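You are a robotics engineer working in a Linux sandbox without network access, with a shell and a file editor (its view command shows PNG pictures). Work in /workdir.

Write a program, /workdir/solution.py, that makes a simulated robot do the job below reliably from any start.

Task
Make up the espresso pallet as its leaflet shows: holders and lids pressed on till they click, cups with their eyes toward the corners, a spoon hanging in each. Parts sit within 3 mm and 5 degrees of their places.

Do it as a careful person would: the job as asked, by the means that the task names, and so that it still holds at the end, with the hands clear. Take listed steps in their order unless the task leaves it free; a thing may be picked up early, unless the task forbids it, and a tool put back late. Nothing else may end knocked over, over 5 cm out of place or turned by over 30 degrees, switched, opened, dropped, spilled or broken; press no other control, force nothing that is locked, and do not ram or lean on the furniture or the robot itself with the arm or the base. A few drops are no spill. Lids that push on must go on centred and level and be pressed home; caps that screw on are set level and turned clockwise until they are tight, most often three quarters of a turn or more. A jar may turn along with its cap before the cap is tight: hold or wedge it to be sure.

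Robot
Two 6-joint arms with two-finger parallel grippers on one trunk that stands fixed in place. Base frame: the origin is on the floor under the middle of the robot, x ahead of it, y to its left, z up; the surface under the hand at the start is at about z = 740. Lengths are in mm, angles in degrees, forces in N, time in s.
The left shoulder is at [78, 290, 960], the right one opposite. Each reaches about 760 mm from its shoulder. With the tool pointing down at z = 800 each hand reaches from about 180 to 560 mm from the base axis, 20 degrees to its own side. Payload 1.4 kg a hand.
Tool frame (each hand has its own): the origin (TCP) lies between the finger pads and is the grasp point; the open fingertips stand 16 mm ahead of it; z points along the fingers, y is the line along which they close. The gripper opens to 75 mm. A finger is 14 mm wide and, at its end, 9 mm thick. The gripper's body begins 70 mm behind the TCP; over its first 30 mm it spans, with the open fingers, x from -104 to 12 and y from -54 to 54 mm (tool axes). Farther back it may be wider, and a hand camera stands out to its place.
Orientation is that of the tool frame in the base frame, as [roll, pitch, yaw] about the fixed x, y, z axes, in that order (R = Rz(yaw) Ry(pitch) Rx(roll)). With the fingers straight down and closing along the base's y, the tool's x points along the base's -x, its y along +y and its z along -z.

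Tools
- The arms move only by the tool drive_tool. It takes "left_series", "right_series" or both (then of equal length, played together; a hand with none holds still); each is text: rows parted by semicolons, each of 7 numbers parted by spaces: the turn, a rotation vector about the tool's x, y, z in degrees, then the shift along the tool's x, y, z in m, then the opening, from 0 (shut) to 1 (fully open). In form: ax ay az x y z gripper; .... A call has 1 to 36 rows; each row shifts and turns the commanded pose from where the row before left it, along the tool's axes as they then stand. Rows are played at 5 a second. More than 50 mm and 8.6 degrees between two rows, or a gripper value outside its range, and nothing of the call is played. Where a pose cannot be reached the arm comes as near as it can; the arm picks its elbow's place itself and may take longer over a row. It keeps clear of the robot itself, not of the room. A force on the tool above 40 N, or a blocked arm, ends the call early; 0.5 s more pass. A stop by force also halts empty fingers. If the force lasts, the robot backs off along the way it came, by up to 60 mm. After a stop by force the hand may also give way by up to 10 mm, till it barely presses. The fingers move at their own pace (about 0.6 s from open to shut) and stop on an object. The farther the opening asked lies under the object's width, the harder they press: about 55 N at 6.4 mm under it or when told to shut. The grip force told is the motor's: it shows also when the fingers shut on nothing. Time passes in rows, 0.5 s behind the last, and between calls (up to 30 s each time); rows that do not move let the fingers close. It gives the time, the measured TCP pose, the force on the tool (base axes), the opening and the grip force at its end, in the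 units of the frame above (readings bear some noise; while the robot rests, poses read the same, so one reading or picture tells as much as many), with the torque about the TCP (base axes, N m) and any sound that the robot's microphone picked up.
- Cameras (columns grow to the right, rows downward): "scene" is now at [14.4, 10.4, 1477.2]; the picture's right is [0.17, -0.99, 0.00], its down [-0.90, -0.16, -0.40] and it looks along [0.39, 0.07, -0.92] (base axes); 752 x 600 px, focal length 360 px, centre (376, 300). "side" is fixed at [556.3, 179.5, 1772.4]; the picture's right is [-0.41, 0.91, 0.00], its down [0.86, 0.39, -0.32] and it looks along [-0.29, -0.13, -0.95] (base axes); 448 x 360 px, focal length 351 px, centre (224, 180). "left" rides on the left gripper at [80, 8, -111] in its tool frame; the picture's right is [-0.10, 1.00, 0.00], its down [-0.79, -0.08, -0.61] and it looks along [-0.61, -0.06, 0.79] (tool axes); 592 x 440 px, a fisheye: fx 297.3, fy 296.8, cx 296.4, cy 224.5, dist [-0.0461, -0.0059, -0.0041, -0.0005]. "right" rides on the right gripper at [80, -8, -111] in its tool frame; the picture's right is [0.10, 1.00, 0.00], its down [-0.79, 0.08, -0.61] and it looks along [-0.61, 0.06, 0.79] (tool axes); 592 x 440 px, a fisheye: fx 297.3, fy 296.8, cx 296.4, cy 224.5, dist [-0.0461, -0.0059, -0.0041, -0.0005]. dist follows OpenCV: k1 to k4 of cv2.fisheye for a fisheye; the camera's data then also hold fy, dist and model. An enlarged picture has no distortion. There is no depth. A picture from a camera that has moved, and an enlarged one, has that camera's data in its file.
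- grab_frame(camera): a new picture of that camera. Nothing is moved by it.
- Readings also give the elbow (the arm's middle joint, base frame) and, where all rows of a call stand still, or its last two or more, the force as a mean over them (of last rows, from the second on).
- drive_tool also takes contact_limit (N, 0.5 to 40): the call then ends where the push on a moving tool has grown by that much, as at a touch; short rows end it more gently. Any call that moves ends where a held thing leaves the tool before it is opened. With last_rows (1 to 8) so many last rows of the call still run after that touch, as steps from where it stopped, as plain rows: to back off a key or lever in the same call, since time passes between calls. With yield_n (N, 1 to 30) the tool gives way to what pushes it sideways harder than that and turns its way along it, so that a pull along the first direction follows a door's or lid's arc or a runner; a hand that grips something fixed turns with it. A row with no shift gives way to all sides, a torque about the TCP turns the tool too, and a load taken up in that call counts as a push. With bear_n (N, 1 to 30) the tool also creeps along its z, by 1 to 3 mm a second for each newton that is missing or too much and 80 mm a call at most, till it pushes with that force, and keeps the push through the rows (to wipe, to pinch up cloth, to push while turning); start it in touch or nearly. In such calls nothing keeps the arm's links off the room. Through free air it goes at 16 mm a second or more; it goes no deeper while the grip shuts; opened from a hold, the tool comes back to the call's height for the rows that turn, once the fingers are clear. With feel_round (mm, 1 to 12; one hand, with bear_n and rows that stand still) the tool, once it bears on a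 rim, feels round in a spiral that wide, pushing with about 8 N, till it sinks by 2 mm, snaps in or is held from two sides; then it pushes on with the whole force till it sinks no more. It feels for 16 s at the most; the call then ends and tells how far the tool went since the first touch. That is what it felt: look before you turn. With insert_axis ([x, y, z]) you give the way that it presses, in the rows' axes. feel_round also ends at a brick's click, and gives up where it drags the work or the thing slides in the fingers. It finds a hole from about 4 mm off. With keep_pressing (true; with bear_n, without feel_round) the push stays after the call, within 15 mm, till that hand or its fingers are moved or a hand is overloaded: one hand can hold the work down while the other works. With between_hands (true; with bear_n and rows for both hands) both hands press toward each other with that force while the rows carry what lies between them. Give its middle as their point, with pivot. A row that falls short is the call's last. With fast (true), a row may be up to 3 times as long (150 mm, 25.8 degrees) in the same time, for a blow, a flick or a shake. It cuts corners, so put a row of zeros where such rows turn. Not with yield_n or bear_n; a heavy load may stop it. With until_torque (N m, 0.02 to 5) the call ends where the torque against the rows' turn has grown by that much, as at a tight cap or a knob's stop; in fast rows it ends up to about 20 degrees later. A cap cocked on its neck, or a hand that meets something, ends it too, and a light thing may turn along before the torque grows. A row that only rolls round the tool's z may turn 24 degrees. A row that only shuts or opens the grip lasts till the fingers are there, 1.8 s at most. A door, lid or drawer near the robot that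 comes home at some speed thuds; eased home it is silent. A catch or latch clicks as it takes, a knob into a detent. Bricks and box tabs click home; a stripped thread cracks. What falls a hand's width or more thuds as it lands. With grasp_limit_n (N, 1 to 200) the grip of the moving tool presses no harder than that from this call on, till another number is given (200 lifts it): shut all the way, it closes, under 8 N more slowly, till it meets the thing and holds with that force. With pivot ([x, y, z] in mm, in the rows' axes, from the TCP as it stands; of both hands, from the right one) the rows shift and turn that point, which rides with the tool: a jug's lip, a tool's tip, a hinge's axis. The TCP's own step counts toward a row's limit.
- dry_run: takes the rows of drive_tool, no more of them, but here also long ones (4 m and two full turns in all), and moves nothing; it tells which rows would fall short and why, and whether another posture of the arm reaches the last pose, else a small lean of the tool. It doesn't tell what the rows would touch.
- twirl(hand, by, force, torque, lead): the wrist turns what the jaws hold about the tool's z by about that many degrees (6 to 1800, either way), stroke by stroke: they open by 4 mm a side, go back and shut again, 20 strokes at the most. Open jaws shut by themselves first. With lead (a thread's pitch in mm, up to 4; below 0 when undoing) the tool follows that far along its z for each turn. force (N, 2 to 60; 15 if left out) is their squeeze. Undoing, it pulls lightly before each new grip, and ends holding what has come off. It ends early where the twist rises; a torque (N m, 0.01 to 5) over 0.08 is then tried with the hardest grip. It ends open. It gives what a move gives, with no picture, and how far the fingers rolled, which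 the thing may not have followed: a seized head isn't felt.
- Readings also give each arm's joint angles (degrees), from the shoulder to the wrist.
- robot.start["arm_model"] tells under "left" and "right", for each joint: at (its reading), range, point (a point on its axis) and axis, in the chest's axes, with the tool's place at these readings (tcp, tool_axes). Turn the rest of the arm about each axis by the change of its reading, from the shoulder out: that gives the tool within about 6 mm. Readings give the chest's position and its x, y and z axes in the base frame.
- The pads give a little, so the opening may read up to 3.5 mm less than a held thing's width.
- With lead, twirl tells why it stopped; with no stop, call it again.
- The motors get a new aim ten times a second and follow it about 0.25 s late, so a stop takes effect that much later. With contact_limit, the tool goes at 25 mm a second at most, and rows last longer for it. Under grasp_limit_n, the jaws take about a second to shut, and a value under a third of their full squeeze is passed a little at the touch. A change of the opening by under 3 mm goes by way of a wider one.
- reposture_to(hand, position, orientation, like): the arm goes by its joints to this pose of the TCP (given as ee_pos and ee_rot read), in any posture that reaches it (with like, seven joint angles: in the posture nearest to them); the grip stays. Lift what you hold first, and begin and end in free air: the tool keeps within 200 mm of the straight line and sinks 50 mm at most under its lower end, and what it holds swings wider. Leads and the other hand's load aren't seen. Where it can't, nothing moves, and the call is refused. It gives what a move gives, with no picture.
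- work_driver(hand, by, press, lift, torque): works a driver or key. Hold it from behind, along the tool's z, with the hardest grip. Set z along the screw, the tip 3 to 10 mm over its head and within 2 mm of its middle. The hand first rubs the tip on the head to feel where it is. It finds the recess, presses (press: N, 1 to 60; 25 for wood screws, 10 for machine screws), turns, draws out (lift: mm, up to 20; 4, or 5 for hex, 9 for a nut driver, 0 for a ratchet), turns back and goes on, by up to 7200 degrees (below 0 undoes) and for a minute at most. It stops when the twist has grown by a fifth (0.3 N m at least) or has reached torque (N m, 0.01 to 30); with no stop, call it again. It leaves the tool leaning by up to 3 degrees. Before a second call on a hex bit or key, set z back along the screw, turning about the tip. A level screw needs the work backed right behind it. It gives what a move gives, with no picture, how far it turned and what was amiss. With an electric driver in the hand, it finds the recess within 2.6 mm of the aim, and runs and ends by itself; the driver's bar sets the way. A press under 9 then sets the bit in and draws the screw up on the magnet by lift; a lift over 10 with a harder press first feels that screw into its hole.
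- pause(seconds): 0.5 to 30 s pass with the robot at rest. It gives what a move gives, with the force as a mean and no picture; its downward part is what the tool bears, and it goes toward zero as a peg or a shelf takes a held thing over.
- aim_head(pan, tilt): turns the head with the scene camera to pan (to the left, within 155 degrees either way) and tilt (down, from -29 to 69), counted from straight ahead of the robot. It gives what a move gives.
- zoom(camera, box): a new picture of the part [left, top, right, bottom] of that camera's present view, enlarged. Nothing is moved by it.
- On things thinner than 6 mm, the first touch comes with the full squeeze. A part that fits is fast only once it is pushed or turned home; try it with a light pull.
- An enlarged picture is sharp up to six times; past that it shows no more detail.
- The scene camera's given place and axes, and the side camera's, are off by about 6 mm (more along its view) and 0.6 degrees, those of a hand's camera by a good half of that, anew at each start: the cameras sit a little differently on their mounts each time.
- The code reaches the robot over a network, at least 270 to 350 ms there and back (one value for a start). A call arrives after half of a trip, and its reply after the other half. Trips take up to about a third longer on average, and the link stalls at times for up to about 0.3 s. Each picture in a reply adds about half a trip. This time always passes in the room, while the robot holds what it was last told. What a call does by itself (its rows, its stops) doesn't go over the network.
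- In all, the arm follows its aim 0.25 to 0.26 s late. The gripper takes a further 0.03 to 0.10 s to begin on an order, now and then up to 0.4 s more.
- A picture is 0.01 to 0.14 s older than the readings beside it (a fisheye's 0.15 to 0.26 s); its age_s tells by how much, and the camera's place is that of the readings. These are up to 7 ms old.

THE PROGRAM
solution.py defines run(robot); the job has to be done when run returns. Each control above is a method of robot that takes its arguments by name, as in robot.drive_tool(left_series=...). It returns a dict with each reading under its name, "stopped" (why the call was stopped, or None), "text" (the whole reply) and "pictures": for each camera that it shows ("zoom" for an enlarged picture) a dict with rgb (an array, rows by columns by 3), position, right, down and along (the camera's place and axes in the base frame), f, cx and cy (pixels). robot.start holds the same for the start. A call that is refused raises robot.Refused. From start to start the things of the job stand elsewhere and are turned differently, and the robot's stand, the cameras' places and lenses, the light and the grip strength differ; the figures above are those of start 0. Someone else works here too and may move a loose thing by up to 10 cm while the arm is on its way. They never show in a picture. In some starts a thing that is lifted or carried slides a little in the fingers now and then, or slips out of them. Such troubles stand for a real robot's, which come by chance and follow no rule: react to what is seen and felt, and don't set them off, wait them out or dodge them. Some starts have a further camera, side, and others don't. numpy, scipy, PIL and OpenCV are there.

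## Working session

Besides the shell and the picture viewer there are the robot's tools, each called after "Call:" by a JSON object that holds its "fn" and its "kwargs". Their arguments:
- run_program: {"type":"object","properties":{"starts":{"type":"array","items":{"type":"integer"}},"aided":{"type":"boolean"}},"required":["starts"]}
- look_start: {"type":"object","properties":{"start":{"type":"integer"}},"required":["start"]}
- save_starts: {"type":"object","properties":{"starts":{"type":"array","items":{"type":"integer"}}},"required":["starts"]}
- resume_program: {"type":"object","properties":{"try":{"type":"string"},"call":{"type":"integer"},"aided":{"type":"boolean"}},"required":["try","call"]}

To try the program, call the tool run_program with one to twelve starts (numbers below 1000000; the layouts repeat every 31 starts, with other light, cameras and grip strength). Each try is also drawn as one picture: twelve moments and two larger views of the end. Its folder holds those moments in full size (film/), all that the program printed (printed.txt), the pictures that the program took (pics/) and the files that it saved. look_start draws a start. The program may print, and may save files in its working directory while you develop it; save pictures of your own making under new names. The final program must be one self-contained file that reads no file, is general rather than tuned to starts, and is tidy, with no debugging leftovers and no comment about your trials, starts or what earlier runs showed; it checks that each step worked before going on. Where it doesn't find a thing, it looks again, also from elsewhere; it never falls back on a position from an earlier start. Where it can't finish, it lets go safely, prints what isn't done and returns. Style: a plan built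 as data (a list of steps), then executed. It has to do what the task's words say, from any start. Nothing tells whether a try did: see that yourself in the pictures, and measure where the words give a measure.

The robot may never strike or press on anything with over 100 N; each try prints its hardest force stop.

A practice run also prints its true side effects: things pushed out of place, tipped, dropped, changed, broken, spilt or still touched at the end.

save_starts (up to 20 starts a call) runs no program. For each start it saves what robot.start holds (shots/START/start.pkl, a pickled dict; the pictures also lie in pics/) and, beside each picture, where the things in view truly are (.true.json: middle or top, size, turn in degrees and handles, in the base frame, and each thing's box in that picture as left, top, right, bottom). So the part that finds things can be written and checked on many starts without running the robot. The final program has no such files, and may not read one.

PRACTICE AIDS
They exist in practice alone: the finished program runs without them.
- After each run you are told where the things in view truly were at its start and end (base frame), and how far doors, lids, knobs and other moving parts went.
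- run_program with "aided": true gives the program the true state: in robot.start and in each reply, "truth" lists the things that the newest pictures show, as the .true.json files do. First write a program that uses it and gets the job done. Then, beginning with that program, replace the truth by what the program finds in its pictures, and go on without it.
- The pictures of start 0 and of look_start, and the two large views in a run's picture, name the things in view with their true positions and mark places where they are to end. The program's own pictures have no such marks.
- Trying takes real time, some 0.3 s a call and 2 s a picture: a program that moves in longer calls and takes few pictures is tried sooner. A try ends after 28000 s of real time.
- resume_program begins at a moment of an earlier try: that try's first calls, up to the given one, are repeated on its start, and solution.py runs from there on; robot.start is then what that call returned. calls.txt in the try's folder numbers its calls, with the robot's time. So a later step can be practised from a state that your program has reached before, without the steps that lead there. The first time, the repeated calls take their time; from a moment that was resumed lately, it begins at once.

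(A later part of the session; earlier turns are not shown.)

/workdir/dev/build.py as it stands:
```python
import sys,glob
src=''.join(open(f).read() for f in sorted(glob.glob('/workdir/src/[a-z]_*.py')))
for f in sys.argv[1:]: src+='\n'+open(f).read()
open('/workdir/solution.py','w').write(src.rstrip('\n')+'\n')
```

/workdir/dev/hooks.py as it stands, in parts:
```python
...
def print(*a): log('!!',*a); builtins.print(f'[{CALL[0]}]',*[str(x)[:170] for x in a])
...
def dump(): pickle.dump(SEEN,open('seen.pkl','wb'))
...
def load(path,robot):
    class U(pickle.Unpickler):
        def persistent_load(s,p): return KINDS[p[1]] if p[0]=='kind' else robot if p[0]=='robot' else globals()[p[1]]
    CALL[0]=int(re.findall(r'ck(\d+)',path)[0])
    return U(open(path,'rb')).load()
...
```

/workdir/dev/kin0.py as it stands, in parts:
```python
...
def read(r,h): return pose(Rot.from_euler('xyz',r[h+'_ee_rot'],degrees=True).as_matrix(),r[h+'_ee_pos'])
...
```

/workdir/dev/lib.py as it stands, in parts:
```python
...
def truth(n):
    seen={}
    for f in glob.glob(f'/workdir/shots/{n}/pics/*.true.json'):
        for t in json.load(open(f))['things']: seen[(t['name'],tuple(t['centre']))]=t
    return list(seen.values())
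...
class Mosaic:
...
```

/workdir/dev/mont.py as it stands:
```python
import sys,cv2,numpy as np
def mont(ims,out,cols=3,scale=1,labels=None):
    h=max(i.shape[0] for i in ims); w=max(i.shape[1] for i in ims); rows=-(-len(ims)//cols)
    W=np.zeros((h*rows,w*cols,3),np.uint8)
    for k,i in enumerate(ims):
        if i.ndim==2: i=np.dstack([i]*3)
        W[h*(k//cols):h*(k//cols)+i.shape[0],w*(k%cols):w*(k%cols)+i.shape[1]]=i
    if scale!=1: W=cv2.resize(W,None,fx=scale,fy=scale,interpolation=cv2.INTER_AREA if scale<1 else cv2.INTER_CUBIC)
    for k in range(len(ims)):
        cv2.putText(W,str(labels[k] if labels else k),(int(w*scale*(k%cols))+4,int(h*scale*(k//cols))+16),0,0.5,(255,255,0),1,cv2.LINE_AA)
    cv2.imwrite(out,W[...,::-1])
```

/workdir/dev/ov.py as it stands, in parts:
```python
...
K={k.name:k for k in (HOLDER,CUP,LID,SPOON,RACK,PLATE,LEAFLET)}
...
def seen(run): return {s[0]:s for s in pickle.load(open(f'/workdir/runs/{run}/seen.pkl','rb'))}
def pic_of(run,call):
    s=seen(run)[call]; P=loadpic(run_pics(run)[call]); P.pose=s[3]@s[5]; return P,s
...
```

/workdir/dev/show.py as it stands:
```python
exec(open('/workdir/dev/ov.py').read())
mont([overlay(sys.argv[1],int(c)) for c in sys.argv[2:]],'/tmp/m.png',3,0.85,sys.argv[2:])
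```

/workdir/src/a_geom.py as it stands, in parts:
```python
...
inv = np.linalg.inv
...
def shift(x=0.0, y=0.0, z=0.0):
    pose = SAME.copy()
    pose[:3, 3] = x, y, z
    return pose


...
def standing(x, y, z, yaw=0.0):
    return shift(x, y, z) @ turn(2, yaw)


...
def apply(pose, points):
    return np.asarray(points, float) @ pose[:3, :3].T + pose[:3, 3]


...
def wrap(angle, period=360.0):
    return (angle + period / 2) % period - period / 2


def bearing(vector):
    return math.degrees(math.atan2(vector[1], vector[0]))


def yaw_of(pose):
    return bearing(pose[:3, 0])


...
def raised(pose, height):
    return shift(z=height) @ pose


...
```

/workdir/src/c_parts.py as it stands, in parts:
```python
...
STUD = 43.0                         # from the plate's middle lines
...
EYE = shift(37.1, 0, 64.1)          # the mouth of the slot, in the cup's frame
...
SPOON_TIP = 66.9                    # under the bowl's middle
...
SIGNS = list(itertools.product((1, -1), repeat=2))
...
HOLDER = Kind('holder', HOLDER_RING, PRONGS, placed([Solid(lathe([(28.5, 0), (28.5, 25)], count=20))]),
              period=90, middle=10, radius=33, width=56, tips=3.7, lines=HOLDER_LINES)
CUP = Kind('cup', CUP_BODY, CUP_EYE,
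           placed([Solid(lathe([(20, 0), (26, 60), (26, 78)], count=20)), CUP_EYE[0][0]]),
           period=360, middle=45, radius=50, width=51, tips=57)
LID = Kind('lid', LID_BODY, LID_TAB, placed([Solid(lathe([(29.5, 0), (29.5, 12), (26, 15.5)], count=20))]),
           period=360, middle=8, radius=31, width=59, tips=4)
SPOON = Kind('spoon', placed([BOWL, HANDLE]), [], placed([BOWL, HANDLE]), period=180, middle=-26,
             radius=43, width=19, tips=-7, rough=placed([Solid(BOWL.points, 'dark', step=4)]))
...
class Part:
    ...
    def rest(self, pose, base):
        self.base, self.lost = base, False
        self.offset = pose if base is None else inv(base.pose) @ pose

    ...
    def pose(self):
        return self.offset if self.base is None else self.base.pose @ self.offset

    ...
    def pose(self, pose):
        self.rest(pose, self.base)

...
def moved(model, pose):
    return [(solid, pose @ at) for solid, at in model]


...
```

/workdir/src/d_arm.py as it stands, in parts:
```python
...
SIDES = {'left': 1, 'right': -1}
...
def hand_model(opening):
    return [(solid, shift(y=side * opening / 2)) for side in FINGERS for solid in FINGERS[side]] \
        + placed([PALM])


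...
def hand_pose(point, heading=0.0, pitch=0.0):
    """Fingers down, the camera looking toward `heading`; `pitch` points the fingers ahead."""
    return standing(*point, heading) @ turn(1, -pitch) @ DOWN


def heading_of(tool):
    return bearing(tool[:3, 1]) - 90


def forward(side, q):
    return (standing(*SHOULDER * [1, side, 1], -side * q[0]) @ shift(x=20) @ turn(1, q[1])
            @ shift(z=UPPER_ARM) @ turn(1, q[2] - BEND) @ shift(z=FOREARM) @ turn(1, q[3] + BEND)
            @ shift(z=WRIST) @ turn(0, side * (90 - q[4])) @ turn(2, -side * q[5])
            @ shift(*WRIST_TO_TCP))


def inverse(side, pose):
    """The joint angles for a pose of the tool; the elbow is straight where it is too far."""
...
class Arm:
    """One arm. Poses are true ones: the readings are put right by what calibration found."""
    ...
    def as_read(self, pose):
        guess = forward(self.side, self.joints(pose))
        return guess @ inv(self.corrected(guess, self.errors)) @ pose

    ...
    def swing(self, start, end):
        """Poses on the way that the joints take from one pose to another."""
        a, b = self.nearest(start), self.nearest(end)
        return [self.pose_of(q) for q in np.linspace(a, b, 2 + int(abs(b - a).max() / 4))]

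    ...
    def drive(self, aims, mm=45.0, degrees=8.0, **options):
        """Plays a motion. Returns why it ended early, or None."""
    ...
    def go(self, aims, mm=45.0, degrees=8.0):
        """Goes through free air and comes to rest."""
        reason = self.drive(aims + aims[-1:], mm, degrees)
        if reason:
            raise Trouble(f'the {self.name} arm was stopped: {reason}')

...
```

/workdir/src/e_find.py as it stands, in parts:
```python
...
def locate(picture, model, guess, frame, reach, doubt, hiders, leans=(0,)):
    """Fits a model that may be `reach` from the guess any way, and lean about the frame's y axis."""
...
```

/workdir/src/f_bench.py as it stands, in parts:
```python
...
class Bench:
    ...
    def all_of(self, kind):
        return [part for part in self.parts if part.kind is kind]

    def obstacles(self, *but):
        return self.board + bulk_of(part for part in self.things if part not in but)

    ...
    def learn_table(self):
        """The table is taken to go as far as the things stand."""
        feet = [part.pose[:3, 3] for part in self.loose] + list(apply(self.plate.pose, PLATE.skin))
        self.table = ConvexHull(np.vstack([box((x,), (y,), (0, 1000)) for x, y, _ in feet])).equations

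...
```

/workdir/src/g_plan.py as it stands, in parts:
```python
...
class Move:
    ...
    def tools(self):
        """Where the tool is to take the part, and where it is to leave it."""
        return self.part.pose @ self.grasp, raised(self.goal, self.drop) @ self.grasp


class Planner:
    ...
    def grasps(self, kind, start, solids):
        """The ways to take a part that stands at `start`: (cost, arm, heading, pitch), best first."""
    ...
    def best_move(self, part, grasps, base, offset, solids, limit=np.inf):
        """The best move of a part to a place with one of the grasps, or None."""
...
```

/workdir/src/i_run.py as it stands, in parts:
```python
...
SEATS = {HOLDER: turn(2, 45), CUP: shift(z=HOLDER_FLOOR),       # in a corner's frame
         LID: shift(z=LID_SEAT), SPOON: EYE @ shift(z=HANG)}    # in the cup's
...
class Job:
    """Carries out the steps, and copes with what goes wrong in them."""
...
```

```bash
cd /workdir && cp -r src /tmp/src_v2 && cat > dev/e7.py <<'E'
import pickle
def run(robot):
    R=[]
    class S:
        start=robot.start; Refused=robot.Refused
        def __getattr__(s,n):
            def g(**k):
                r=getattr(robot,n)(**k); S.last=r; return r
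            return g
    s=S(); arms={n:Arm(s,n) for n in SIDES}
    def rec(tag,a): R.append((tag,a.name,a.aim.copy(),a.read.copy(),S.last[a.name+'_ft_force'],S.last.get(a.name+'_joint angles'),S.last['t'],S.last['stopped']))
    def goto(a,T): a.go([a.as_read(p) for p in a.swing(a.pose,T)])
    for a in arms.values(): goto(a,hand_pose((260,470*a.side,1000),20*a.side))
    for name,T in (('right',hand_pose((243,184,925),129,31)),('left',hand_pose((420,10,925),-46,45)),('right',hand_pose((520,-150,900),0,24))):
        a=arms[name]; goto(a,raised(T,30)); a.go([T]); rec('arrive',a)
        for d in ((0,0),(0,0),(1,0),(2,0),(2,1),(2,2),(0,0)):
            A=shift(*d)@T; a.go([raised(A,12),A],12); rec(f'bob{d}',a)
        for i in range(1,9): a.drive([raised(T,-2*i)]); rec(f'step{i}',a)
        for d in ((0,0),(0,0),(1,0),(2,0),(2,1),(2,2),(0,0)):
            A=shift(*d)@T; q=inverse(a.side,A)
            a.go([forward(a.side,q+k*np.ones(6)*[1,1,-1,1,1,1]) for k in (.9,-.7,.55,-.42,.3,-.2,.12,-.06,0)]); rec(f'dither{d}',a)
        for i in range(1,6): a.drive([raised(T,-2*i)]); rec(f'step{i}',a)
        for j in range(6):
            for sg in (1,-1):
                q=inverse(a.side,T); e=np.eye(6)[j]*sg; a.go([forward(a.side,q+3*e),forward(a.side,q+3*e),forward(a.side,q+e),T]); rec(f'joint{j}{sg:+}',a)
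        a.go([raised(T,-5)]); a.go([T]); rec('up',a)
        for i in range(4): a.drive([raised(T,-25)],3,contact_limit=7); rec('limit',a)
        a.go([raised(T,20),T],12); rec('down',a)
        a.drive([raised(T,-25)],3,contact_limit=7); rec('limit',a)
        a.go([raised(T,20),T],12); rec('down',a)
        a.drive([raised(T,-25)],3,contact_limit=4); rec('limit4',a)
        a.go([raised(T,60)]); goto(a,hand_pose((260,470*a.side,1000),20*a.side))
    pickle.dump(R,open('R.pkl','wb'))
E
python3 dev/build.py dev/e7.py
```

```text
(no output)
```

Call:
{"fn": "run_program", "kwargs": {"starts": [9,3]}}

```text
start 9: the program crashed; ended at 99 s after 54 calls; force stops 0; side effects: none; picture: runs/015_start9/film.png
truly, at the start (base frame, mm): pallet plate middle [295.0, 103.0, 756.0], turned -95.0 degrees; espresso cup middle [260.0, 273.0, 779.0], turned -178.0 degrees; mocha spoon middle [482.0, -42.0, 789.0], turned 179.0 degrees; espresso cup middle [293.0, 356.0, 779.0], turned 34.0 degrees; mocha spoon middle [481.0, -80.0, 789.0], turned 179.0 degrees; espresso cup middle [365.0, 252.0, 779.0], turned 173.0 degrees; mocha spoon middle [481.0, -118.0, 789.0], turned 179.0 degrees; espresso cup middle [427.0, 364.0, 779.0], turned -52.0 degrees; mocha spoon middle [480.0, -156.0, 789.0], turned 179.0 degrees; cup holder middle [540.0, -232.0, 752.0], turned -180.0 degrees; espresso lid middle [565.0, 362.0, 748.0], turned 152.0 degrees; cup holder middle [272.0, -142.0, 752.0], turned 42.0 degrees; espresso lid middle [485.0, 261.0, 748.0], turned 50.0 degrees; cup holder middle [280.0, -46.0, 752.0], turned 143.0 degrees; espresso lid middle [541.0, 160.0, 748.0], turned -133.0 degrees; cup holder middle [376.0, -191.0, 752.0], turned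 83.0 degrees
truly, at the end (base frame, mm): pallet plate middle [295.0, 103.0, 756.0], turned -95.0 degrees; espresso cup middle [260.0, 273.0, 779.0], turned -178.0 degrees; mocha spoon middle [482.0, -42.0, 789.0], turned 179.0 degrees; espresso cup middle [293.0, 356.0, 779.0], turned 34.0 degrees; mocha spoon middle [481.0, -80.0, 789.0], turned 179.0 degrees; espresso cup middle [365.0, 252.0, 779.0], turned 173.0 degrees; mocha spoon middle [481.0, -118.0, 789.0], turned 179.0 degrees; espresso cup middle [427.0, 364.0, 779.0], turned -52.0 degrees; mocha spoon middle [480.0, -156.0, 789.0], turned 179.0 degrees; cup holder middle [540.0, -232.0, 752.0], turned -180.0 degrees; espresso lid middle [565.0, 362.0, 748.0], turned 152.0 degrees; cup holder middle [272.0, -142.0, 752.0], turned 42.0 degrees; espresso lid middle [485.0, 261.0, 748.0], turned 50.0 degrees; cup holder middle [280.0, -46.0, 752.0], turned 143.0 degrees; espresso lid middle [541.0, 160.0, 748.0], turned -133.0 degrees; cup holder middle [376.0, -191.0, 752.0], turned 83.0 degrees
Traceback (most recent call last):
  File "solution.py", line 1803, in run
    a.go([raised(T,60)]); goto(a,hand_pose((260,470*a.side,1000),20*a.side))
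    ~~~~^^^^^^^^^^^^^^^^
  File "solution.py", line 762, in go
    raise Trouble(f'the {self.name} arm was stopped: {reason}')
<run_path>.Trouble: the right arm was stopped: out of reach

start 3: the program crashed; ended at 97 s after 54 calls; force stops 0; side effects: none; picture: runs/015_start3/film.png
truly, at the start (base frame, mm): pallet plate middle [315.0, 110.0, 756.0], turned -90.0 degrees; espresso cup middle [263.0, 245.0, 779.0], turned 165.0 degrees; mocha spoon middle [533.0, -30.0, 789.0], turned 176.0 degrees; espresso cup middle [304.0, 362.0, 779.0], turned -9.0 degrees; mocha spoon middle [530.0, -68.0, 789.0], turned 176.0 degrees; espresso cup middle [408.0, 294.0, 779.0], turned 168.0 degrees; mocha spoon middle [527.0, -106.0, 789.0], turned 176.0 degrees; espresso cup middle [398.0, 381.0, 779.0], turned -91.0 degrees; mocha spoon middle [524.0, -144.0, 789.0], turned 176.0 degrees; cup holder middle [243.0, -69.0, 752.0], turned -173.0 degrees; espresso lid middle [525.0, 354.0, 748.0], turned -102.0 degrees; cup holder middle [401.0, -42.0, 752.0], turned -113.0 degrees; espresso lid middle [526.0, 263.0, 748.0], turned -147.0 degrees; cup holder middle [443.0, -238.0, 752.0], turned 17.0 degrees; espresso lid middle [518.0, 173.0, 748.0], turned -81.0 degrees; cup holder middle [305.0, -176.0, 752.0], turned -8.0 degrees
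truly, at the end (base frame, mm): pallet plate middle [315.0, 110.0, 756.0], turned -90.0 degrees; espresso cup middle [263.0, 245.0, 779.0], turned 165.0 degrees; mocha spoon middle [533.0, -30.0, 789.0], turned 176.0 degrees; espresso cup middle [304.0, 362.0, 779.0], turned -9.0 degrees; mocha spoon middle [530.0, -68.0, 789.0], turned 176.0 degrees; espresso cup middle [408.0, 294.0, 779.0], turned 168.0 degrees; mocha spoon middle [527.0, -106.0, 789.0], turned 176.0 degrees; espresso cup middle [398.0, 381.0, 779.0], turned -91.0 degrees; mocha spoon middle [524.0, -144.0, 789.0], turned 176.0 degrees; cup holder middle [243.0, -69.0, 752.0], turned -173.0 degrees; espresso lid middle [525.0, 354.0, 748.0], turned -102.0 degrees; cup holder middle [401.0, -42.0, 752.0], turned -113.0 degrees; espresso lid middle [526.0, 263.0, 748.0], turned -147.0 degrees; cup holder middle [443.0, -238.0, 752.0], turned 17.0 degrees; espresso lid middle [518.0, 173.0, 748.0], turned -81.0 degrees; cup holder middle [305.0, -176.0, 752.0], turned -8.0 degrees
Traceback (most recent call last):
  File "solution.py", line 1803, in run
    a.go([raised(T,60)]); goto(a,hand_pose((260,470*a.side,1000),20*a.side))
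    ~~~~^^^^^^^^^^^^^^^^
  File "solution.py", line 762, in go
    raise Trouble(f'the {self.name} arm was stopped: {reason}')
<run_path>.Trouble: the right arm was stopped: out of reach
```

```bash
cd /workdir && python3 - <<'E'
s=open('dev/e7.py').read()
s=s.replace("S.last['stopped']))","S.last['stopped'])); pickle.dump(R,open('R.pkl','wb'))")
s=s.replace("a.go([raised(T,60)]); goto","a.go([raised(T,20)]); goto").replace("(420,10,925)","(420,10,910)").replace("goto(a,raised(T,30))","goto(a,raised(T,20))")
s=s.replace("a.go([forward(a.side,q+3*e),forward(a.side,q+3*e),forward(a.side,q+e),T])","a.drive([forward(a.side,q+2*e),forward(a.side,q+2*e),forward(a.side,q+e),T,T])")
open('dev/e7.py','w').write(s)
E
python3 dev/build.py dev/e7.py
```

```text
(no output)
```

Call:
{"fn": "run_program", "kwargs": {"starts": [9], "aided": true}}

```text
start 9: the program ran to its end; ended at 301 s after 161 calls; force stops 0; side effects: none; picture: runs/016_start9/film.png
truly, at the start (base frame, mm): pallet plate middle [295.0, 103.0, 756.0], turned -95.0 degrees; espresso cup middle [260.0, 273.0, 779.0], turned -178.0 degrees; mocha spoon middle [482.0, -42.0, 789.0], turned 179.0 degrees; espresso cup middle [293.0, 356.0, 779.0], turned 34.0 degrees; mocha spoon middle [481.0, -80.0, 789.0], turned 179.0 degrees; espresso cup middle [365.0, 252.0, 779.0], turned 173.0 degrees; mocha spoon middle [481.0, -118.0, 789.0], turned 179.0 degrees; espresso cup middle [427.0, 364.0, 779.0], turned -52.0 degrees; mocha spoon middle [480.0, -156.0, 789.0], turned 179.0 degrees; cup holder middle [540.0, -232.0, 752.0], turned -180.0 degrees; espresso lid middle [565.0, 362.0, 748.0], turned 152.0 degrees; cup holder middle [272.0, -142.0, 752.0], turned 42.0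 degrees; espresso lid middle [485.0, 261.0, 748.0], turned 50.0 degrees; cup holder middle [280.0, -46.0, 752.0], turned 143.0 degrees; espresso lid middle [541.0, 160.0, 748.0], turned -133.0 degrees; cup holder middle [376.0, -191.0, 752.0], turned 83.0 degrees
truly, at the end (base frame, mm): pallet plate middle [295.0, 103.0, 756.0], turned -95.0 degrees; espresso cup middle [260.0, 273.0, 779.0], turned -178.0 degrees; mocha spoon middle [482.0, -42.0, 789.0], turned 179.0 degrees; espresso cup middle [293.0, 356.0, 779.0], turned 34.0 degrees; mocha spoon middle [481.0, -80.0, 789.0], turned 179.0 degrees; espresso cup middle [365.0, 252.0, 779.0], turned 173.0 degrees; mocha spoon middle [481.0, -118.0, 789.0], turned 179.0 degrees; espresso cup middle [427.0, 364.0, 779.0], turned -52.0 degrees; mocha spoon middle [480.0, -156.0, 789.0], turned 179.0 degrees; cup holder middle [540.0, -232.0, 752.0], turned -180.0 degrees; espresso lid middle [565.0, 362.0, 748.0], turned 152.0 degrees; cup holder middle [272.0, -142.0, 752.0], turned 42.0 degrees; espresso lid middle [485.0, 261.0, 748.0], turned 50.0 degrees; cup holder middle [280.0, -46.0, 752.0], turned 143.0 degrees; espresso lid middle [541.0, 160.0, 748.0], turned -133.0 degrees; cup holder middle [376.0, -191.0, 752.0], turned 83.0 degrees
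```

```bash
cd /workdir && cat > /tmp/a.py <<'E'
exec(open('/workdir/dev/lib.py').read())
R=pickle.load(open(sys.argv[1],'rb'))
for tag,n,aim,read,F,J,t,st in R:
    s=SIDES[n]
    if tag=='arrive': print(n,aim[:3,3],inverse(s,aim).round())
    print(f'{tag:13s}',(read-aim)[:3,3].round(1),(inverse(s,read)-inverse(s,aim)).round(2),np.round(F), (f'z {read[2,3]:.1f} '+str(st)[:28]) if 'limit' in tag else '')
E
python3 /tmp/a.py runs/016_start9/R.pkl | sed 's/  */ /g; s/\[ /[/g' | head -104
```

```text
right [243. 184. 925.] [65. 52. 43. 70. 62. -61.]
arrive [0.4 -0.2 -2.2] [-0.02 0.37 -0.22 0.12 0.1 0.12] [3. 6. 1.] 
bob(0, 0) [0.5 -0.2 -0.9] [-0.04 0.54 -0.85 0.63 0.07 -0.01] [3. 6. 2.] 
bob(0, 0) [0.1 -0.2 -0.8] [0.02 0.28 -0.38 0.3 0.13 0.1 ] [-1. -3. -2.] 
bob(1, 0) [0. -0.1 -2. ] [0.02 0.33 -0.2 0.11 0.11 0.17] [3. 6. 2.] 
bob(2, 0) [0.1 0.1 -1.5] [0.02 0.47 -0.57 0.34 0.11 0.17] [2. 5. 0.] 
bob(2, 1) [0.6 -0.4 -1.6] [-0.04 0.27 -0.18 0.14 0.12 0.03] [2. 5. 0.] 
bob(2, 2) [0.8 -0.9 -1. ] [-0.09 0.23 -0.25 0.33 0.08 -0.13] [-4. -9. -3.] 
bob(0, 0) [0.8 -0.5 -1.9] [-0.07 0.31 -0.19 0.17 0.08 -0.11] [3. 5. 1.] 
step1 [0.9 -0.3 -0.8] [-0.07 0.48 -0.75 0.57 0.08 -0.11] [2. 5. 0.] 
step2 [0.7 -0.3 -1. ] [-0.05 0.41 -0.59 0.46 0.09 -0.09] [0. 3. 1.] 
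step3 [1.1 -0.1 -0.6] [-0.07 0.48 -0.8 0.56 0.11 -0.18] [3. 3. 1.] 
step4 [0.4 -0.6 -0.6] [-0.03 0.15 -0.2 0.26 0.12 -0.12] [-5. -9. -3.] 
step5 [0.9 -0.3 0. ] [-0.08 0.15 -0.3 0.24 0.07 -0.11] [1. 2. 1.] 
step6 [0.1 0. -0.4] [0.01 0.23 -0.36 0.28 0.04 -0.07] [2. 4. 2.] 
step7 [0.1 -0.6 -0.8] [0.01 0.09 -0.03 0.15 0.13 -0.09] [1. 5. 1.] 
step8 [0.4 0. 0.2] [-0.01 0.15 -0.34 0.25 0.08 -0.04] [2. 3. 1.] 
dither(0, 0) [-0.2 0.3 0.9] [0.05 -0.04 -0.12 0.04 0.06 0.1 ] [-0. -1. 1.] 
dither(0, 0) [0.9 0.1 -0.5] [-0.11 -0.01 0.15 -0.25 -0.06 0.12] [0. -0. 0.] 
dither(1, 0) [0.6 0.1 -0.3] [-0.05 0.02 0.03 -0.13 0.04 0.16] [-2. -3. -1.] 
dither(2, 0) [0.3 -0.1 -0.5] [-0.04 0.04 0.04 -0.06 -0.01 0.13] [-0. -1. -0.] 
dither(2, 1) [0.7 0.1 0.3] [-0.06 0.09 -0.23 0.07 0.04 0.15] [-2. -5. -1.] 
dither(2, 2) [0.4 -0.3 -0. ] [-0.06 -0.03 0.05 0.01 -0.01 -0.06] [2. 4. -0.] 
dither(0, 0) [1. -0.2 -1.2] [-0.1 0.37 -0.43 0.27 0.01 -0.01] [-0. -1. -0.] 
step1 [1.1 -0.8 -1. ] [-0.13 0.37 -0.5 0.45 0.07 0. ] [2. 3. 0.] 
step2 [1. -0.2 -0.5] [-0.09 0.66 -1.15 0.84 0.06 -0.07] [2. 4. 0.] 
step3 [0. -0.8 -1.6] [-0.03 0.32 -0.29 0.39 0.02 -0.05] [-1. -1. 1.] 
step4 [0.3 -0.2 -0.8] [-0.02 0.48 -0.74 0.58 0.07 0.01] [2. 4. 1.] 
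step5 [0.7 -0.1 -0.4] [-0.07 0.37 -0.61 0.43 0.02 0.03] [6. 12. 2.] 
joint0+1 [-0.5 0.6 0. ] [0.08 0.62 -1.18 0.82 -0.01 -0.14] [7. 11. 3.] 
joint0-1 [0. 0.2 -0.1] [-0.01 0.29 -0.52 0.33 -0.05 0.12] [-3. -5. -2.] 
joint1+1 [0.1 -0.1 -2.2] [-0.03 0.37 -0.2 0.1 -0.02 0.2 ] [3. 5. 1.] 
joint1-1 [-0.3 -0.1 -0.3] [0.03 -0.6 1.22 -0.93 0.04 0.26] [3. 4. 2.] 
joint2+1 [0. 0.1 -0.3] [0.03 0.15 -0.23 0.11 0.1 0.18] [-3. -4. -2.] 
joint2-1 [0.1 0.6 0.4] [0.09 0.32 -0.71 0.36 0.25 0.26] [-2. -5. -1.] 
joint3+1 [0.3 0. 0.5] [-0.01 -0.14 0.15 -0.15 0.07 0.14] [-2. -4. -1.] 
joint3-1 [0.7 -0.3 -1.7] [-0.08 -0.19 0.75 -0.62 0.03 0.13] [-5. -9. -4.] 
joint4+1 [0.5 -0.5 -0.2] [-0.06 0.1 -0.17 0.2 0.05 -0.02] [-2. -2. -1.] 
joint4-1 [-0.4 0.4 -1.1] [-0.05 0.4 -0.45 0.26 -0.33 0.03] [2. 3. 1.] 
joint5+1 [0.1 -0.6 -1.5] [-0.07 -0.03 0.4 -0.24 -0.06 0.23] [2. 6. 1.] 
joint5-1 [0.5 0.9 0.1] [0. 0.79 -1.51 0.92 0.02 -0.18] [3. 5. 2.] 
up [0.6 0.3 0.1] [-0.03 0.51 -1. 0.65 0.03 -0.11] [-2. -5. -1.] 
limit [0.2 0.4 0. ] [0.01 0.52 -0.99 0.67 0.02 -0.17] [-2. -4. -1.] z 924.8 stopped in row 3 (right hand
limit [0.2 0.2 0. ] [0. 0.38 -0.72 0.49 0.04 -0.07] [-2. -4. -1.] z 924.0 stopped in row 2 (right hand
limit [0.4 0. 0. ] [-0.04 0.52 -0.99 0.74 -0.02 -0.16] [-3. -4. -1.] z 924.0 stopped in row 2 (right hand
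limit [-0.3 0. 0. ] [0.03 0.36 -0.7 0.57 -0. -0.08] [2. 2. 2.] z 922.9 stopped in row 2 (right hand
down [0.1 -0.9 -1.4] [-0.03 0.21 -0.13 0.29 0.05 -0.12] [4. 6. 1.] 
limit [0.8 -0.8 0. ] [-0.12 0.23 -0.47 0.49 -0.01 -0.14] [2. 5. 1.] z 922.5 stopped in row 2 (right hand
down [0.7 -0.5 -0.3] [-0.11 0.49 -0.88 0.74 -0.06 -0.17] [3. 5. 1.] 
limit4 [0.3 -1.4 0. ] [-0.09 0.27 -0.56 0.74 0.01 -0.11] [2. 4. 1.] z 923.0 stopped in row 2 (right hand
left [420. 10. 910.] [37. 16. 111. 8. 84. -6.]
arrive [-0.1 0.2 0.3] [0.09 -0.09 0.05 0.01 0.25 -0.14] [2. -1. 2.] 
bob(0, 0) [0.1 -0.2 0.3] [0.14 -0.02 -0.04 0.02 0.36 -0.04] [-1. 0. 1.] 
bob(0, 0) [0.1 0. 0.7] [0.12 -0.08 -0.06 0.1 0.34 -0.05] [-0. -0. 1.] 
bob(1, 0) [-0.5 0.1 1. ] [0.12 -0.2 0.02 0.15 0.24 -0.05] [0. 1. 1.] 
bob(2, 0) [0.2 -0.4 0.6] [0.14 0. -0.14 0.1 0.32 0.03] [0. -0. 2.] 
bob(2, 1) [-0.3 -0.8 0.6] [0.23 -0.08 0.03 -0.09 0.38 0.1 ] [1. -0. 2.] 
bob(2, 2) [-0.7 -0.1 0.8] [0.23 -0.21 0.09 0.06 0.53 0.24] [-0. -0. 2.] 
bob(0, 0) [-0.4 -0.5 0.3] [0.18 -0.05 -0. 0.02 0.29 -0.01] [0. 0. 2.] 
step1 [-0.8 -0.5 1. ] [0.22 -0.18 -0.01 0.15 0.31 0.02] [1. -0. 2.] 
step2 [-0.7 -0.4 0.7] [0.2 -0.15 0.03 0.09 0.3 0. ] [3. -2. 2.] 
step3 [-0.2 -0.5 0.3] [0.16 -0.02 -0.04 0.03 0.27 -0.02] [0. 0. 2.] 
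step4 [-0.5 0. 0.8] [0.13 -0.17 0.04 0.11 0.25 -0.05] [-2. 1. 1.] 
step5 [-0.5 -0.8 1. ] [0.23 -0.1 -0.11 0.18 0.32 0.02] [2. -0. 2.] 
step6 [-0.2 -0.2 0.3] [0.08 -0.05 -0.01 0.04 0.12 -0.08] [-2. 3. 1.] 
step7 [-0.4 0. 0.7] [0.08 -0.1 -0.11 0.29 0.13 -0.09] [1. -0. 2.] 
step8 [-0.7 -0.2 0. ] [0.17 -0.1 0.15 -0.08 0.28 -0.01] [4. -1. 0.] 
dither(0, 0) [-0.1 0.1 -0.2] [0.07 0.07 -0.16 0.27 0.16 -0.18] [-2. 2. -0.] 
dither(0, 0) [-0.1 -0.7 1. ] [0.18 -0.04 -0.19 0.19 0.37 0.27] [-2. 2. -0.] 
dither(1, 0) [0.2 -0.6 1.4] [0.1 -0.03 -0.3 0.32 0.17 0.07] [-3. 2. 0.] 
dither(2, 0) [-0.2 0.7 -0. ] [0.02 0.01 -0.2 0.46 0.17 -0.09] [1. -1. 0.] 
dither(2, 1) [-0.1 0.1 0.2] [0.11 -0.02 -0.07 0.16 0.32 0. ] [-0. 1. 0.] 
dither(2, 2) [0.9 0.7 0.8] [-0.02 0.06 -0.39 0.5 0.3 -0.04] [-1. -0. 1.] 
dither(0, 0) [0.2 -0.1 0.4] [0.11 0.03 -0.19 0.23 0.27 -0.14] [1. -2. -0.] 
step1 [-0.4 0. 1.4] [0.15 -0.17 -0.18 0.41 0.3 -0.11] [2. -0. 1.] 
step2 [0.1 0.5 1.4] [0.04 -0.15 -0.21 0.43 0.23 -0.19] [1. -0. 1.] 
step3 [-0.2 0.5 0.8] [0.04 -0.04 -0.33 0.65 0.15 -0.22] [-6. 4. -1.] 
step4 [-0.4 -0.1 1.3] [0.15 -0.1 -0.31 0.58 0.24 -0.2 ] [1. 0. 1.] 
step5 [-0.5 0.4 1.5] [0.11 -0.25 -0.1 0.42 0.28 -0.14] [-0. 1. 2.] 
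joint0+1 [0.5 0.2 0.2] [0.04 0.06 -0.19 0.2 0.23 -0.19] [-2. 0. -1.] 
joint0-1 [0.7 0.5 0.5] [0.05 0.02 -0.19 0.23 0.41 -0.11] [2. -1. -0.] 
joint1+1 [0.3 0.5 -0.1] [0.02 0.12 -0.31 0.46 0.24 -0.02] [-3. 3. -2.] 
joint1-1 [0.9 0.1 0.7] [-0.05 0.11 -0.38 0.36 0.08 -0.04] [-2. 2. 2.] 
joint2+1 [0.4 0.2 0.5] [0.03 0.02 -0.21 0.26 0.23 0.01] [-2. 2. -1.] 
joint2-1 [1.1 0.3 1.4] [-0.05 -0. -0.34 0.32 0.16 -0.03] [2. -1. 0.] 
joint3+1 [0.1 1. 0.6] [-0.06 0.03 -0.42 0.79 0.1 -0.09] [-3. 0. 0.] 
joint3-1 [1.4 0.2 2.1] [-0.07 -0.05 -0.39 0.32 0.14 -0.04] [4. -2. 0.] 
joint4+1 [0.9 0.4 0.6] [-0.02 0.07 -0.29 0.3 0.23 -0.09] [1. -0. 3.] 
joint4-1 [0.9 -0.4 1.4] [0.01 0.06 -0.42 0.35 0.11 0.01] [0. 1. -0.] 
joint5+1 [1. -0.3 1.3] [-0.03 0.12 -0.54 0.51 0.1 0.18] [1. 0. 0.] 
joint5-1 [0.2 -0.3 0.4] [0.11 0.06 -0.24 0.26 0.16 -0.36] [2. -1. -1.] 
up [0.7 -0.3 0.2] [0.05 0.11 -0.19 0.07 0.11 -0.38] [0. 1. -2.] 
limit [0.5 0.2 1. ] [0.04 -0.04 -0.27 0.38 0.19 -0.33] [0. -0. 1.] z 886.0 None
limit [0.5 0.2 1. ] [0.04 -0.04 -0.27 0.38 0.19 -0.33] [-0. 0. 2.] z 886.0 None
limit [0.4 0.3 0.9] [0.04 -0.05 -0.22 0.35 0.18 -0.34] [-0. 1. 2.] z 885.9 None
limit [0.4 0.3 0.9] [0.04 -0.05 -0.22 0.35 0.18 -0.34] [0. 0. 0.] z 885.9 None
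down [-0.2 0.6 0.7] [0.06 -0.14 -0.04 0.26 0.2 -0.32] [1. -0. -0.] 
limit [0.3 -0.1 1.1] [0.09 -0.08 -0.16 0.22 0.21 -0.29] [0. 1. 2.] z 886.1 None
down [-0.4 0.2 1.1] [0.12 -0.21 0.01 0.17 0.23 -0.27] [3. -1. 2.] 
limit4 [0.7 0. 1. ] [0.04 -0.02 -0.22 0.22 0.17 -0.32] [-0. 0. 1.] z 886.0 None
right [520. -150. 900.] [19. 37. 74. 46. 98. 18.]
arrive [0. -0.5 1.3] [-0.07 0.12 -0.54 0.63 -0.01 0.14] [5. 1. 2.] 
bob(0, 0) [0.2 -0.1 1.9] [-0.03 0.18 -0.78 0.81 0. 0.18] [-1. 0. 2.] 
bob(0, 0) [-0.1 -0.1 1.6] [-0.03 0.12 -0.6 0.69 -0.03 0.09] [2. 2. 1.] 
```

```bash
cd /workdir && cat > /tmp/b.py <<'E'
exec(open('/workdir/dev/ov.py').read())
for run,lo,hi in (('014_start9',520,850),('014_start3',580,700),('014_start3',850,871),('014_start3',1120,1148)):
    S=seen(run); cs=[c for c in S if lo<=c<=hi and S[c][2]=='load spoon'][::2 if hi-lo<200 else 5]
    print(run)
    for c in cs:
        P,s=pic_of(run,c); hid=moved(hand_model(s[4]),s[3])+[q for nm,p in s[8] if nm not in('leaflet','spoon') for q in moved(K[nm].bulk,p)]
        frame=standing(*apply(s[3],[0,0,10]),heading_of(s[3])); out=''
        for d in ((1,.5,1,1,6,.01),(4,1,4,2,6,.01)):
            f=locate(P,SPOON.body,s[7],frame,10,d,hid,range(-12,13,4)); L=inv(frame)@f.pose; L0=inv(frame)@s[7]
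            out+=f' | {f.score:.2f}/{f.matched} bowl {(L-L0)[:3,3].round(1)} tip {(apply(L,[0,0,-SPOON_TIP])-apply(L0,[0,0,-SPOON_TIP])).round(1)} sp {f.spread[[0,2,4]].round(1)}'
        print(c,re.sub(' +',' ',out))
E
python3 /tmp/b.py
```

```text
014_start9
523  | 0.95/92 bowl [ 0.1 0. -0. ] tip [-0. -0. -0.] sp [0.9 0.4 0.7] | 0.95/92 bowl [ 0.7 0.1 -0.3] tip [ 0.2 -0. -0.3] sp [2.1 0.9 1.3]
558  | 0.89/76 bowl [ 0.1 0. -0. ] tip [-0.5 -0. -0. ] sp [0.9 0.4 2.1] | 0.88/74 bowl [ 1.2 0.1 -0.5] tip [-0.6 -0. -0.5] sp [2.7 0.9 3.5]
600  | 0.88/74 bowl [ 0.1 0. -0. ] tip [-0.5 -0. -0. ] sp [0.9 0.4 2.2] | 0.88/74 bowl [ 1.2 0. -0.5] tip [-0.6 -0. -0.5] sp [2.7 0.9 3.5]
636  | 0.89/75 bowl [ 0.1 0. -0. ] tip [-0.6 -0. -0. ] sp [0.9 0.4 2.2] | 0.89/75 bowl [ 1.1 0. -0.4] tip [-0.7 -0. -0.4] sp [2.7 0.9 3.6]
671  | 0.90/80 bowl [ 0.1 -0. -0. ] tip [-0.4 -0. -0. ] sp [0.9 0.4 1.9] | 0.91/80 bowl [ 1. 0. -0.4] tip [-0.5 -0. -0.4] sp [2.6 0.9 3.1]
708  | 0.91/78 bowl [ 0.1 0. -0. ] tip [-0.2 -0. -0. ] sp [0.9 0.4 2. ] | 0.90/76 bowl [ 1. 0. -0.4] tip [-0.3 0. -0.5] sp [2.7 0.9 3.5]
751  | 0.90/74 bowl [ 0.1 -0. -0. ] tip [-0.4 -0. -0. ] sp [0.9 0.4 2.2] | 0.90/74 bowl [ 1.2 0. -0.5] tip [-0.5 0. -0.5] sp [2.7 0.9 3.6]
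790  | 0.91/75 bowl [ 0.1 -0. -0. ] tip [-0.3 -0. -0. ] sp [0.9 0.4 2.2] | 0.91/75 bowl [ 1.1 0. -0.5] tip [-0.5 0. -0.5] sp [2.7 0.9 3.6]
831  | 0.92/83 bowl [ 0.1 -0. -0. ] tip [-0.3 0. -0. ] sp [0.9 0.3 2. ] | 0.91/82 bowl [ 1. 0. -0.4] tip [-0.5 0. -0.4] sp [2.7 0.9 3.3]
014_start3
584  | 0.96/105 bowl [ 0.1 0. -0.1] tip [-3.6 0.2 -0. ] sp [0.9 0.3 1. ] | 0.95/103 bowl [ 1.6 -0.1 -0.4] tip [-3.4 0.1 -0.2] sp [1.9 0.4 1.6]
596  | 0.95/91 bowl [ 0.1 -0. 0.1] tip [ 3.6 -0.2 0.2] sp [0.9 0.3 2.4] | 0.94/89 bowl [ 0.7 -0. -0. ] tip [ 3.5 -0.2 0.1] sp [2.4 0.5 3.8]
608  | 0.93/84 bowl [-0. -0. 0.1] tip [ 5.8 -0.3 0.4] sp [0.9 0.3 2.7] | 0.94/85 bowl [-0.5 0. 0.1] tip [ 5.9 -0.3 0.5] sp [2.5 0.7 3.7]
616  | 0.86/12 bowl [-0.1 0.1 -0.4] tip [ 0.2 0.1 -0.4] sp [1. 0.3 6. ] | 0.93/13 bowl [-0. 0. -0.1] tip [-0.1 0. -0.1] sp [3.8 0.4 6. ]
627  | 0.88/92 bowl [-0.1 -0. 0.1] tip [ 5.4 -0.2 0.4] sp [0.9 0.3 2.1] | 0.89/92 bowl [-1.4 0. 0.3] tip [ 5.9 -0.2 0.8] sp [2.4 0.8 3.3]
639  | 0.92/97 bowl [ 0. -0. 0.1] tip [ 3.7 -0.2 0.2] sp [0.9 0.3 1.7] | 0.89/93 bowl [-0.2 -0. 0.1] tip [ 4.2 -0.2 0.3] sp [2.2 0.6 3.1]
651  | 0.95/104 bowl [ 0.1 -0. 0. ] tip [-0. 0. -0.] sp [0.9 0.2 0.9] | 0.94/102 bowl [ 1.2 -0.1 -0.1] tip [ 0.1 0. -0.1] sp [2. 0.4 1.6]
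661  | 0.91/96 bowl [-0. -0. 0.] tip [ 4. -0.2 0.2] sp [0.9 0.3 1.9] | 0.91/96 bowl [-0.3 -0. 0.1] tip [ 4.2 -0.2 0.3] sp [2.1 0.6 3.1]
672  | 0.90/95 bowl [ 0. -0. 0.] tip [ 3.8 -0.2 0.2] sp [0.9 0.3 1.8] | 0.92/98 bowl [-0. -0. 0.] tip [ 3.6 -0.2 0.2] sp [2. 0.5 2.1]
689  | 0.91/96 bowl [ 0. -0. 0.] tip [ 3.5 -0.2 0.2] sp [0.9 0.3 1.8] | 0.89/94 bowl [-0.2 -0. 0.1] tip [ 3.9 -0.2 0.3] sp [2.1 0.6 2.6]
700  | 0.90/95 bowl [-0. -0. 0.1] tip [ 3.8 -0.2 0.3] sp [0.9 0.3 1.8] | 0.91/96 bowl [-0.2 -0. 0.1] tip [ 3.7 -0.2 0.3] sp [2. 0.5 2.5]
014_start3
857  | 0.91/98 bowl [ 0. -0. 0.] tip [-0.1 0. 0. ] sp [1. 0.2 1. ] | 0.90/98 bowl [ 0.5 -0.1 -0. ] tip [-0.1 0. -0. ] sp [2.7 0.3 2.3]
869  | 0.90/88 bowl [ 0. -0. 0.1] tip [ 6.6 -0.3 0.5] sp [0.9 0.3 3.1] | 0.93/90 bowl [ 0.6 -0. 0.1] tip [ 7.8 -0.4 0.6] sp [2.7 0.6 4.2]
014_start3
1128  | 0.96/103 bowl [-0.5 0.1 -0.2] tip [14.1 -0.9 -2.7] sp [0.9 0.3 1.1] | 0.98/107 bowl [ 1. 0.2 -0.4] tip [14.1 -0.9 -2.7] sp [1.6 0.5 1.7]
1140  | 0.95/90 bowl [-0. -0.1 -0.1] tip [ 3.2 -0.1 0.1] sp [0.9 0.3 3.6] | 0.93/88 bowl [ 0.2 -0.1 -0.1] tip [ 3.4 -0.1 0.1] sp [2. 0.3 4.5]
1148  | 0.89/16 bowl [-0. 0. -0.] tip [4.8 0. 0.2] sp [0.9 0.3 4.8] | 0.94/16 bowl [ 0.5 0. -0. ] tip [5.4 0.1 0.2] sp [2.2 0.3 5.5]
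```

```bash
cd /workdir && cat > dev/t_eye.py <<'E'
exec(open('/workdir/dev/lib.py').read())
def setup(n):
    F=Mosaic(n); J=Job(F); B=J.bench; L=pickle.load(open(f'/workdir/mosaic/{n}.pkl','rb'))
    t=[t for t in truth(n) if 'plate' in t['name']][0]['centre']; d=shift(*(np.array(t[:2])-L[0][1][:2,3]))
    for nm,p in L:
        if nm!='spoon': next(q for q in B.things if q.lost and q.kind.name==nm).rest(d@p,None)
    B.learn_table()
    for a in J.arms: a.read=hand_pose((260,470*a.side,1000),20*a.side); a.reaches=lambda t:True
    return J,B,J.planner
if __name__=='__main__' and 't_eye' in sys.argv[0]:
  for n in map(int,sys.argv[1:]):
    J,B,Pn=setup(n); out=f'{n}'
    for (i,j),h,c,l in zip(SIGNS,B.all_of(HOLDER),B.all_of(CUP),B.all_of(LID)):
        k=standing(i*STUD,j*STUD,0,bearing([i,j]))
        for p,b,o in ((h,B.plate,k@SEATS[HOLDER]),(c,B.plate,k@SEATS[CUP]),(l,c,SEATS[LID])): p.base,p.offset,p.lost=b,o,False
    G={s:Pn.grasps(SPOON,s.pose,B.obstacles(s)) for s in B.all_of(SPOON)}
    for c in B.all_of(CUP):
        e=(c.pose@EYE)[:2,3]; out+=f'\n   eye {e.round()} y{yaw_of(c.pose):.0f}'
        for s in B.all_of(SPOON):
            m=Pn.best_move(s,G[s],c,SEATS[SPOON],B.obstacles(s))
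            out+=' | '+(f'{m.arm.name[0]} p{m.pitch} d{m.drop} h{wrap(heading_of(m.tools()[1])-yaw_of(c.pose)):.0f} c{m.cost:.1f}' if m else '-')
    print(out)
E
python3 dev/t_eye.py 0 1 2 3 4 5 6 7 8 9 10 11
```

```text
0
   eye [298. 125.] y50 | r p16 d1 h0 c5.2 | r p16 d1 h0 c5.2 | r p16 d1 h0 c5.3 | r p16 d1 h0 c5.5
   eye [310. -13.] y-40 | r p8 d1 h-0 c4.9 | r p8 d1 h-0 c5.0 | r p8 d1 h-0 c5.3 | r p16 d1 h-0 c5.6
   eye [160. 113.] y140 | r p16 d22 h-0 c11.7 | r p16 d22 h-0 c11.8 | r p16 d22 h-0 c11.9 | r p16 d22 h-0 c12.0
   eye [172. -25.] y-130 | r p8 d22 h-180 c9.3 | r p8 d22 h-180 c9.5 | r p8 d22 h-180 c9.8 | r p16 d22 h-180 c10.7
1
   eye [493. 148.] y39 | r p45 d16 h-0 c7.6 | r p45 d16 h-0 c7.6 | r p45 d16 h-0 c7.6 | r p45 d16 h-0 c7.6
   eye [478.  11.] y-51 | - | - | - | -
   eye [356. 163.] y129 | - | - | - | l p52 d9 h-180 c8.8
   eye [341.  26.] y-141 | r p16 d1 h180 c5.5 | r p16 d1 h180 c5.5 | r p16 d1 h180 c5.5 | r p16 d1 h180 c5.5
2
   eye [485. 178.] y44 | r p45 d16 h-0 c8.2 | r p45 d16 h-0 c8.2 | r p45 d16 h-0 c8.3 | r p45 d16 h-0 c8.4
   eye [483.  40.] y-46 | - | - | - | l p45 d16 h0 c8.7
   eye [347. 180.] y134 | - | - | l p52 d9 h-180 c9.7 | l p52 d9 h-180 c8.5
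   eye [345.  42.] y-136 | r p31 d16 h180 c6.4 | r p31 d16 h180 c6.6 | r p38 d9 h180 c6.8 | r p45 d9 h180 c7.2
3
   eye [384. 179.] y45 | r p38 d9 h-0 c6.7 | r p38 d9 h-0 c6.7 | r p38 d9 h-0 c6.7 | r p38 d9 h-0 c6.8
   eye [384.  41.] y-45 | - | l p45 d16 h0 c8.6 | l p45 d16 h0 c7.6 | l p38 d9 h0 c6.8
   eye [246. 179.] y135 | r p38 d9 h0 c7.3 | r p38 d9 h0 c7.3 | r p38 d9 h0 c7.4 | r p38 d9 h0 c7.4
   eye [246.  41.] y-135 | r p16 d1 h180 c5.6 | r p16 d1 h180 c5.8 | r p24 d16 h180 c6.0 | r p31 d16 h180 c6.4
4
   eye [490. 237.] y47 | - | - | - | l p45 d16 h-0 c8.4
   eye [494.  99.] y-43 | - | - | - | l p45 d16 h0 c8.3
   eye [352. 233.] y137 | - | - | l p52 d9 h-180 c9.0 | l p52 d9 h-180 c8.4
   eye [356.  95.] y-133 | r p38 d9 h180 c6.8 | r p45 d9 h180 c7.1 | r p45 d9 h180 c7.2 | r p52 d9 h180 c7.6
5
   eye [540.  -2.] y0 | r p38 d9 h0 c6.8 | r p38 d9 h0 c6.9 | r p38 d9 h0 c6.9 | r p38 d9 h0 c7.0
   eye [ 443. -101.] y-90 | r p8 d16 h180 c5.6 | r p8 d16 h180 c5.7 | r p8 d16 h180 c5.8 | r p16 d1 h180 c6.1
   eye [441.  95.] y90 | r p38 d9 h-0 c6.9 | r p38 d9 h-0 c6.9 | r p38 d9 h-0 c7.0 | r p38 d9 h-0 c7.0
   eye [344.  -4.] y-180 | r p8 d16 h-180 c5.2 | r p8 d16 h-180 c5.3 | r p8 d16 h-180 c5.4 | r p8 d16 h-180 c5.7
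6
   eye [455. 170.] y43 | r p45 d16 h-0 c7.4 | r p45 d16 h-0 c7.4 | r p45 d16 h-0 c7.5 | l p38 d9 h-0 c7.2
   eye [449.  32.] y-47 | - | l p45 d16 h0 c8.8 | l p45 d16 h0 c7.5 | l p38 d9 h0 c6.9
   eye [317. 176.] y133 | l p52 d9 h-180 c10.0 | l p52 d9 h-180 c8.9 | l p45 d9 h-180 c8.0 | l p38 d9 h-180 c7.5
   eye [311.  38.] y-137 | r p16 d1 h180 c5.8 | r p24 d16 h180 c6.0 | r p31 d16 h180 c6.4 | r p38 d9 h180 c6.8
7
   eye [379. 193.] y45 | r p38 d9 h-0 c6.8 | r p38 d9 h-0 c6.8 | r p38 d9 h-0 c6.8 | r p38 d9 h-0 c6.8
   eye [378.  54.] y-45 | - | - | l p45 d16 h0 c11.0 | l p38 d9 h0 c6.9
   eye [240. 194.] y135 | r p38 d9 h0 c7.5 | r p38 d9 h0 c7.5 | r p38 d9 h0 c7.5 | r p38 d9 h0 c7.5
   eye [239.  55.] y-135 | r p16 d1 h180 c5.5 | r p16 d1 h180 c5.5 | r p16 d1 h180 c5.6 | r p16 d1 h180 c5.6
8
   eye [471. 134.] y46 | r p38 d9 h-0 c7.0 | r p38 d9 h-0 c6.9 | r p38 d9 h-0 c7.0 | r p38 d9 h-0 c7.0
   eye [473.  -4.] y-44 | - | - | l p45 d16 h0 c7.6 | l p38 d9 h0 c6.9
   eye [333. 132.] y136 | - | l p52 d9 h-180 c8.9 | l p45 d9 h-180 c7.9 | l p38 d9 h-180 c7.3
   eye [335.  -6.] y-134 | r p16 d1 h180 c5.4 | r p16 d1 h180 c5.4 | r p16 d1 h180 c5.5 | r p16 d1 h180 c5.8
9
   eye [370. 165.] y40 | r p31 d9 h-0 c6.4 | r p31 d9 h-0 c6.4 | r p31 d9 h-0 c6.4 | l p31 d9 h-0 c6.4
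   eye [357.  28.] y-50 | r p8 d1 h0 c6.5 | r p16 d1 h-180 c6.7 | r p16 d1 h-180 c6.7 | l p31 d9 h0 c6.2
   eye [233. 178.] y130 | r p31 d9 h0 c6.6 | r p31 d9 h0 c6.6 | r p31 d9 h0 c6.6 | r p31 d9 h0 c6.7
   eye [220.  41.] y-140 | r p8 d16 h180 c5.3 | r p16 d1 h180 c5.4 | r p16 d1 h180 c5.5 | r p16 d1 h180 c5.7
10
   eye [465. 114.] y37 | r p38 d9 h0 c6.9 | r p38 d9 h0 c7.0 | r p45 d16 h0 c7.5 | r p45 d16 h0 c7.8
   eye [446. -23.] y-53 | - | - | - | -
   eye [328. 133.] y127 | r p38 d9 h-0 c7.8 | r p38 d9 h-0 c7.9 | r p45 d16 h-0 c8.1 | r p45 d16 h-0 c8.5
   eye [309.  -4.] y-143 | r p31 d16 h-180 c6.8 | r p38 d9 h-180 c6.9 | r p45 d9 h-180 c7.3 | r p45 d9 h-180 c7.7
11
   eye [487. 167.] y48 | r p45 d16 h-0 c7.7 | r p45 d16 h-0 c7.7 | r p45 d16 h-0 c7.7 | r p45 d16 h-0 c7.7
   eye [493.  29.] y-42 | - | - | - | -
   eye [349. 161.] y138 | - | - | - | -
   eye [355.  23.] y-132 | r p24 d16 h180 c6.2 | r p31 d16 h180 c6.2 | r p31 d16 h180 c6.3 | r p31 d16 h180 c6.3
```

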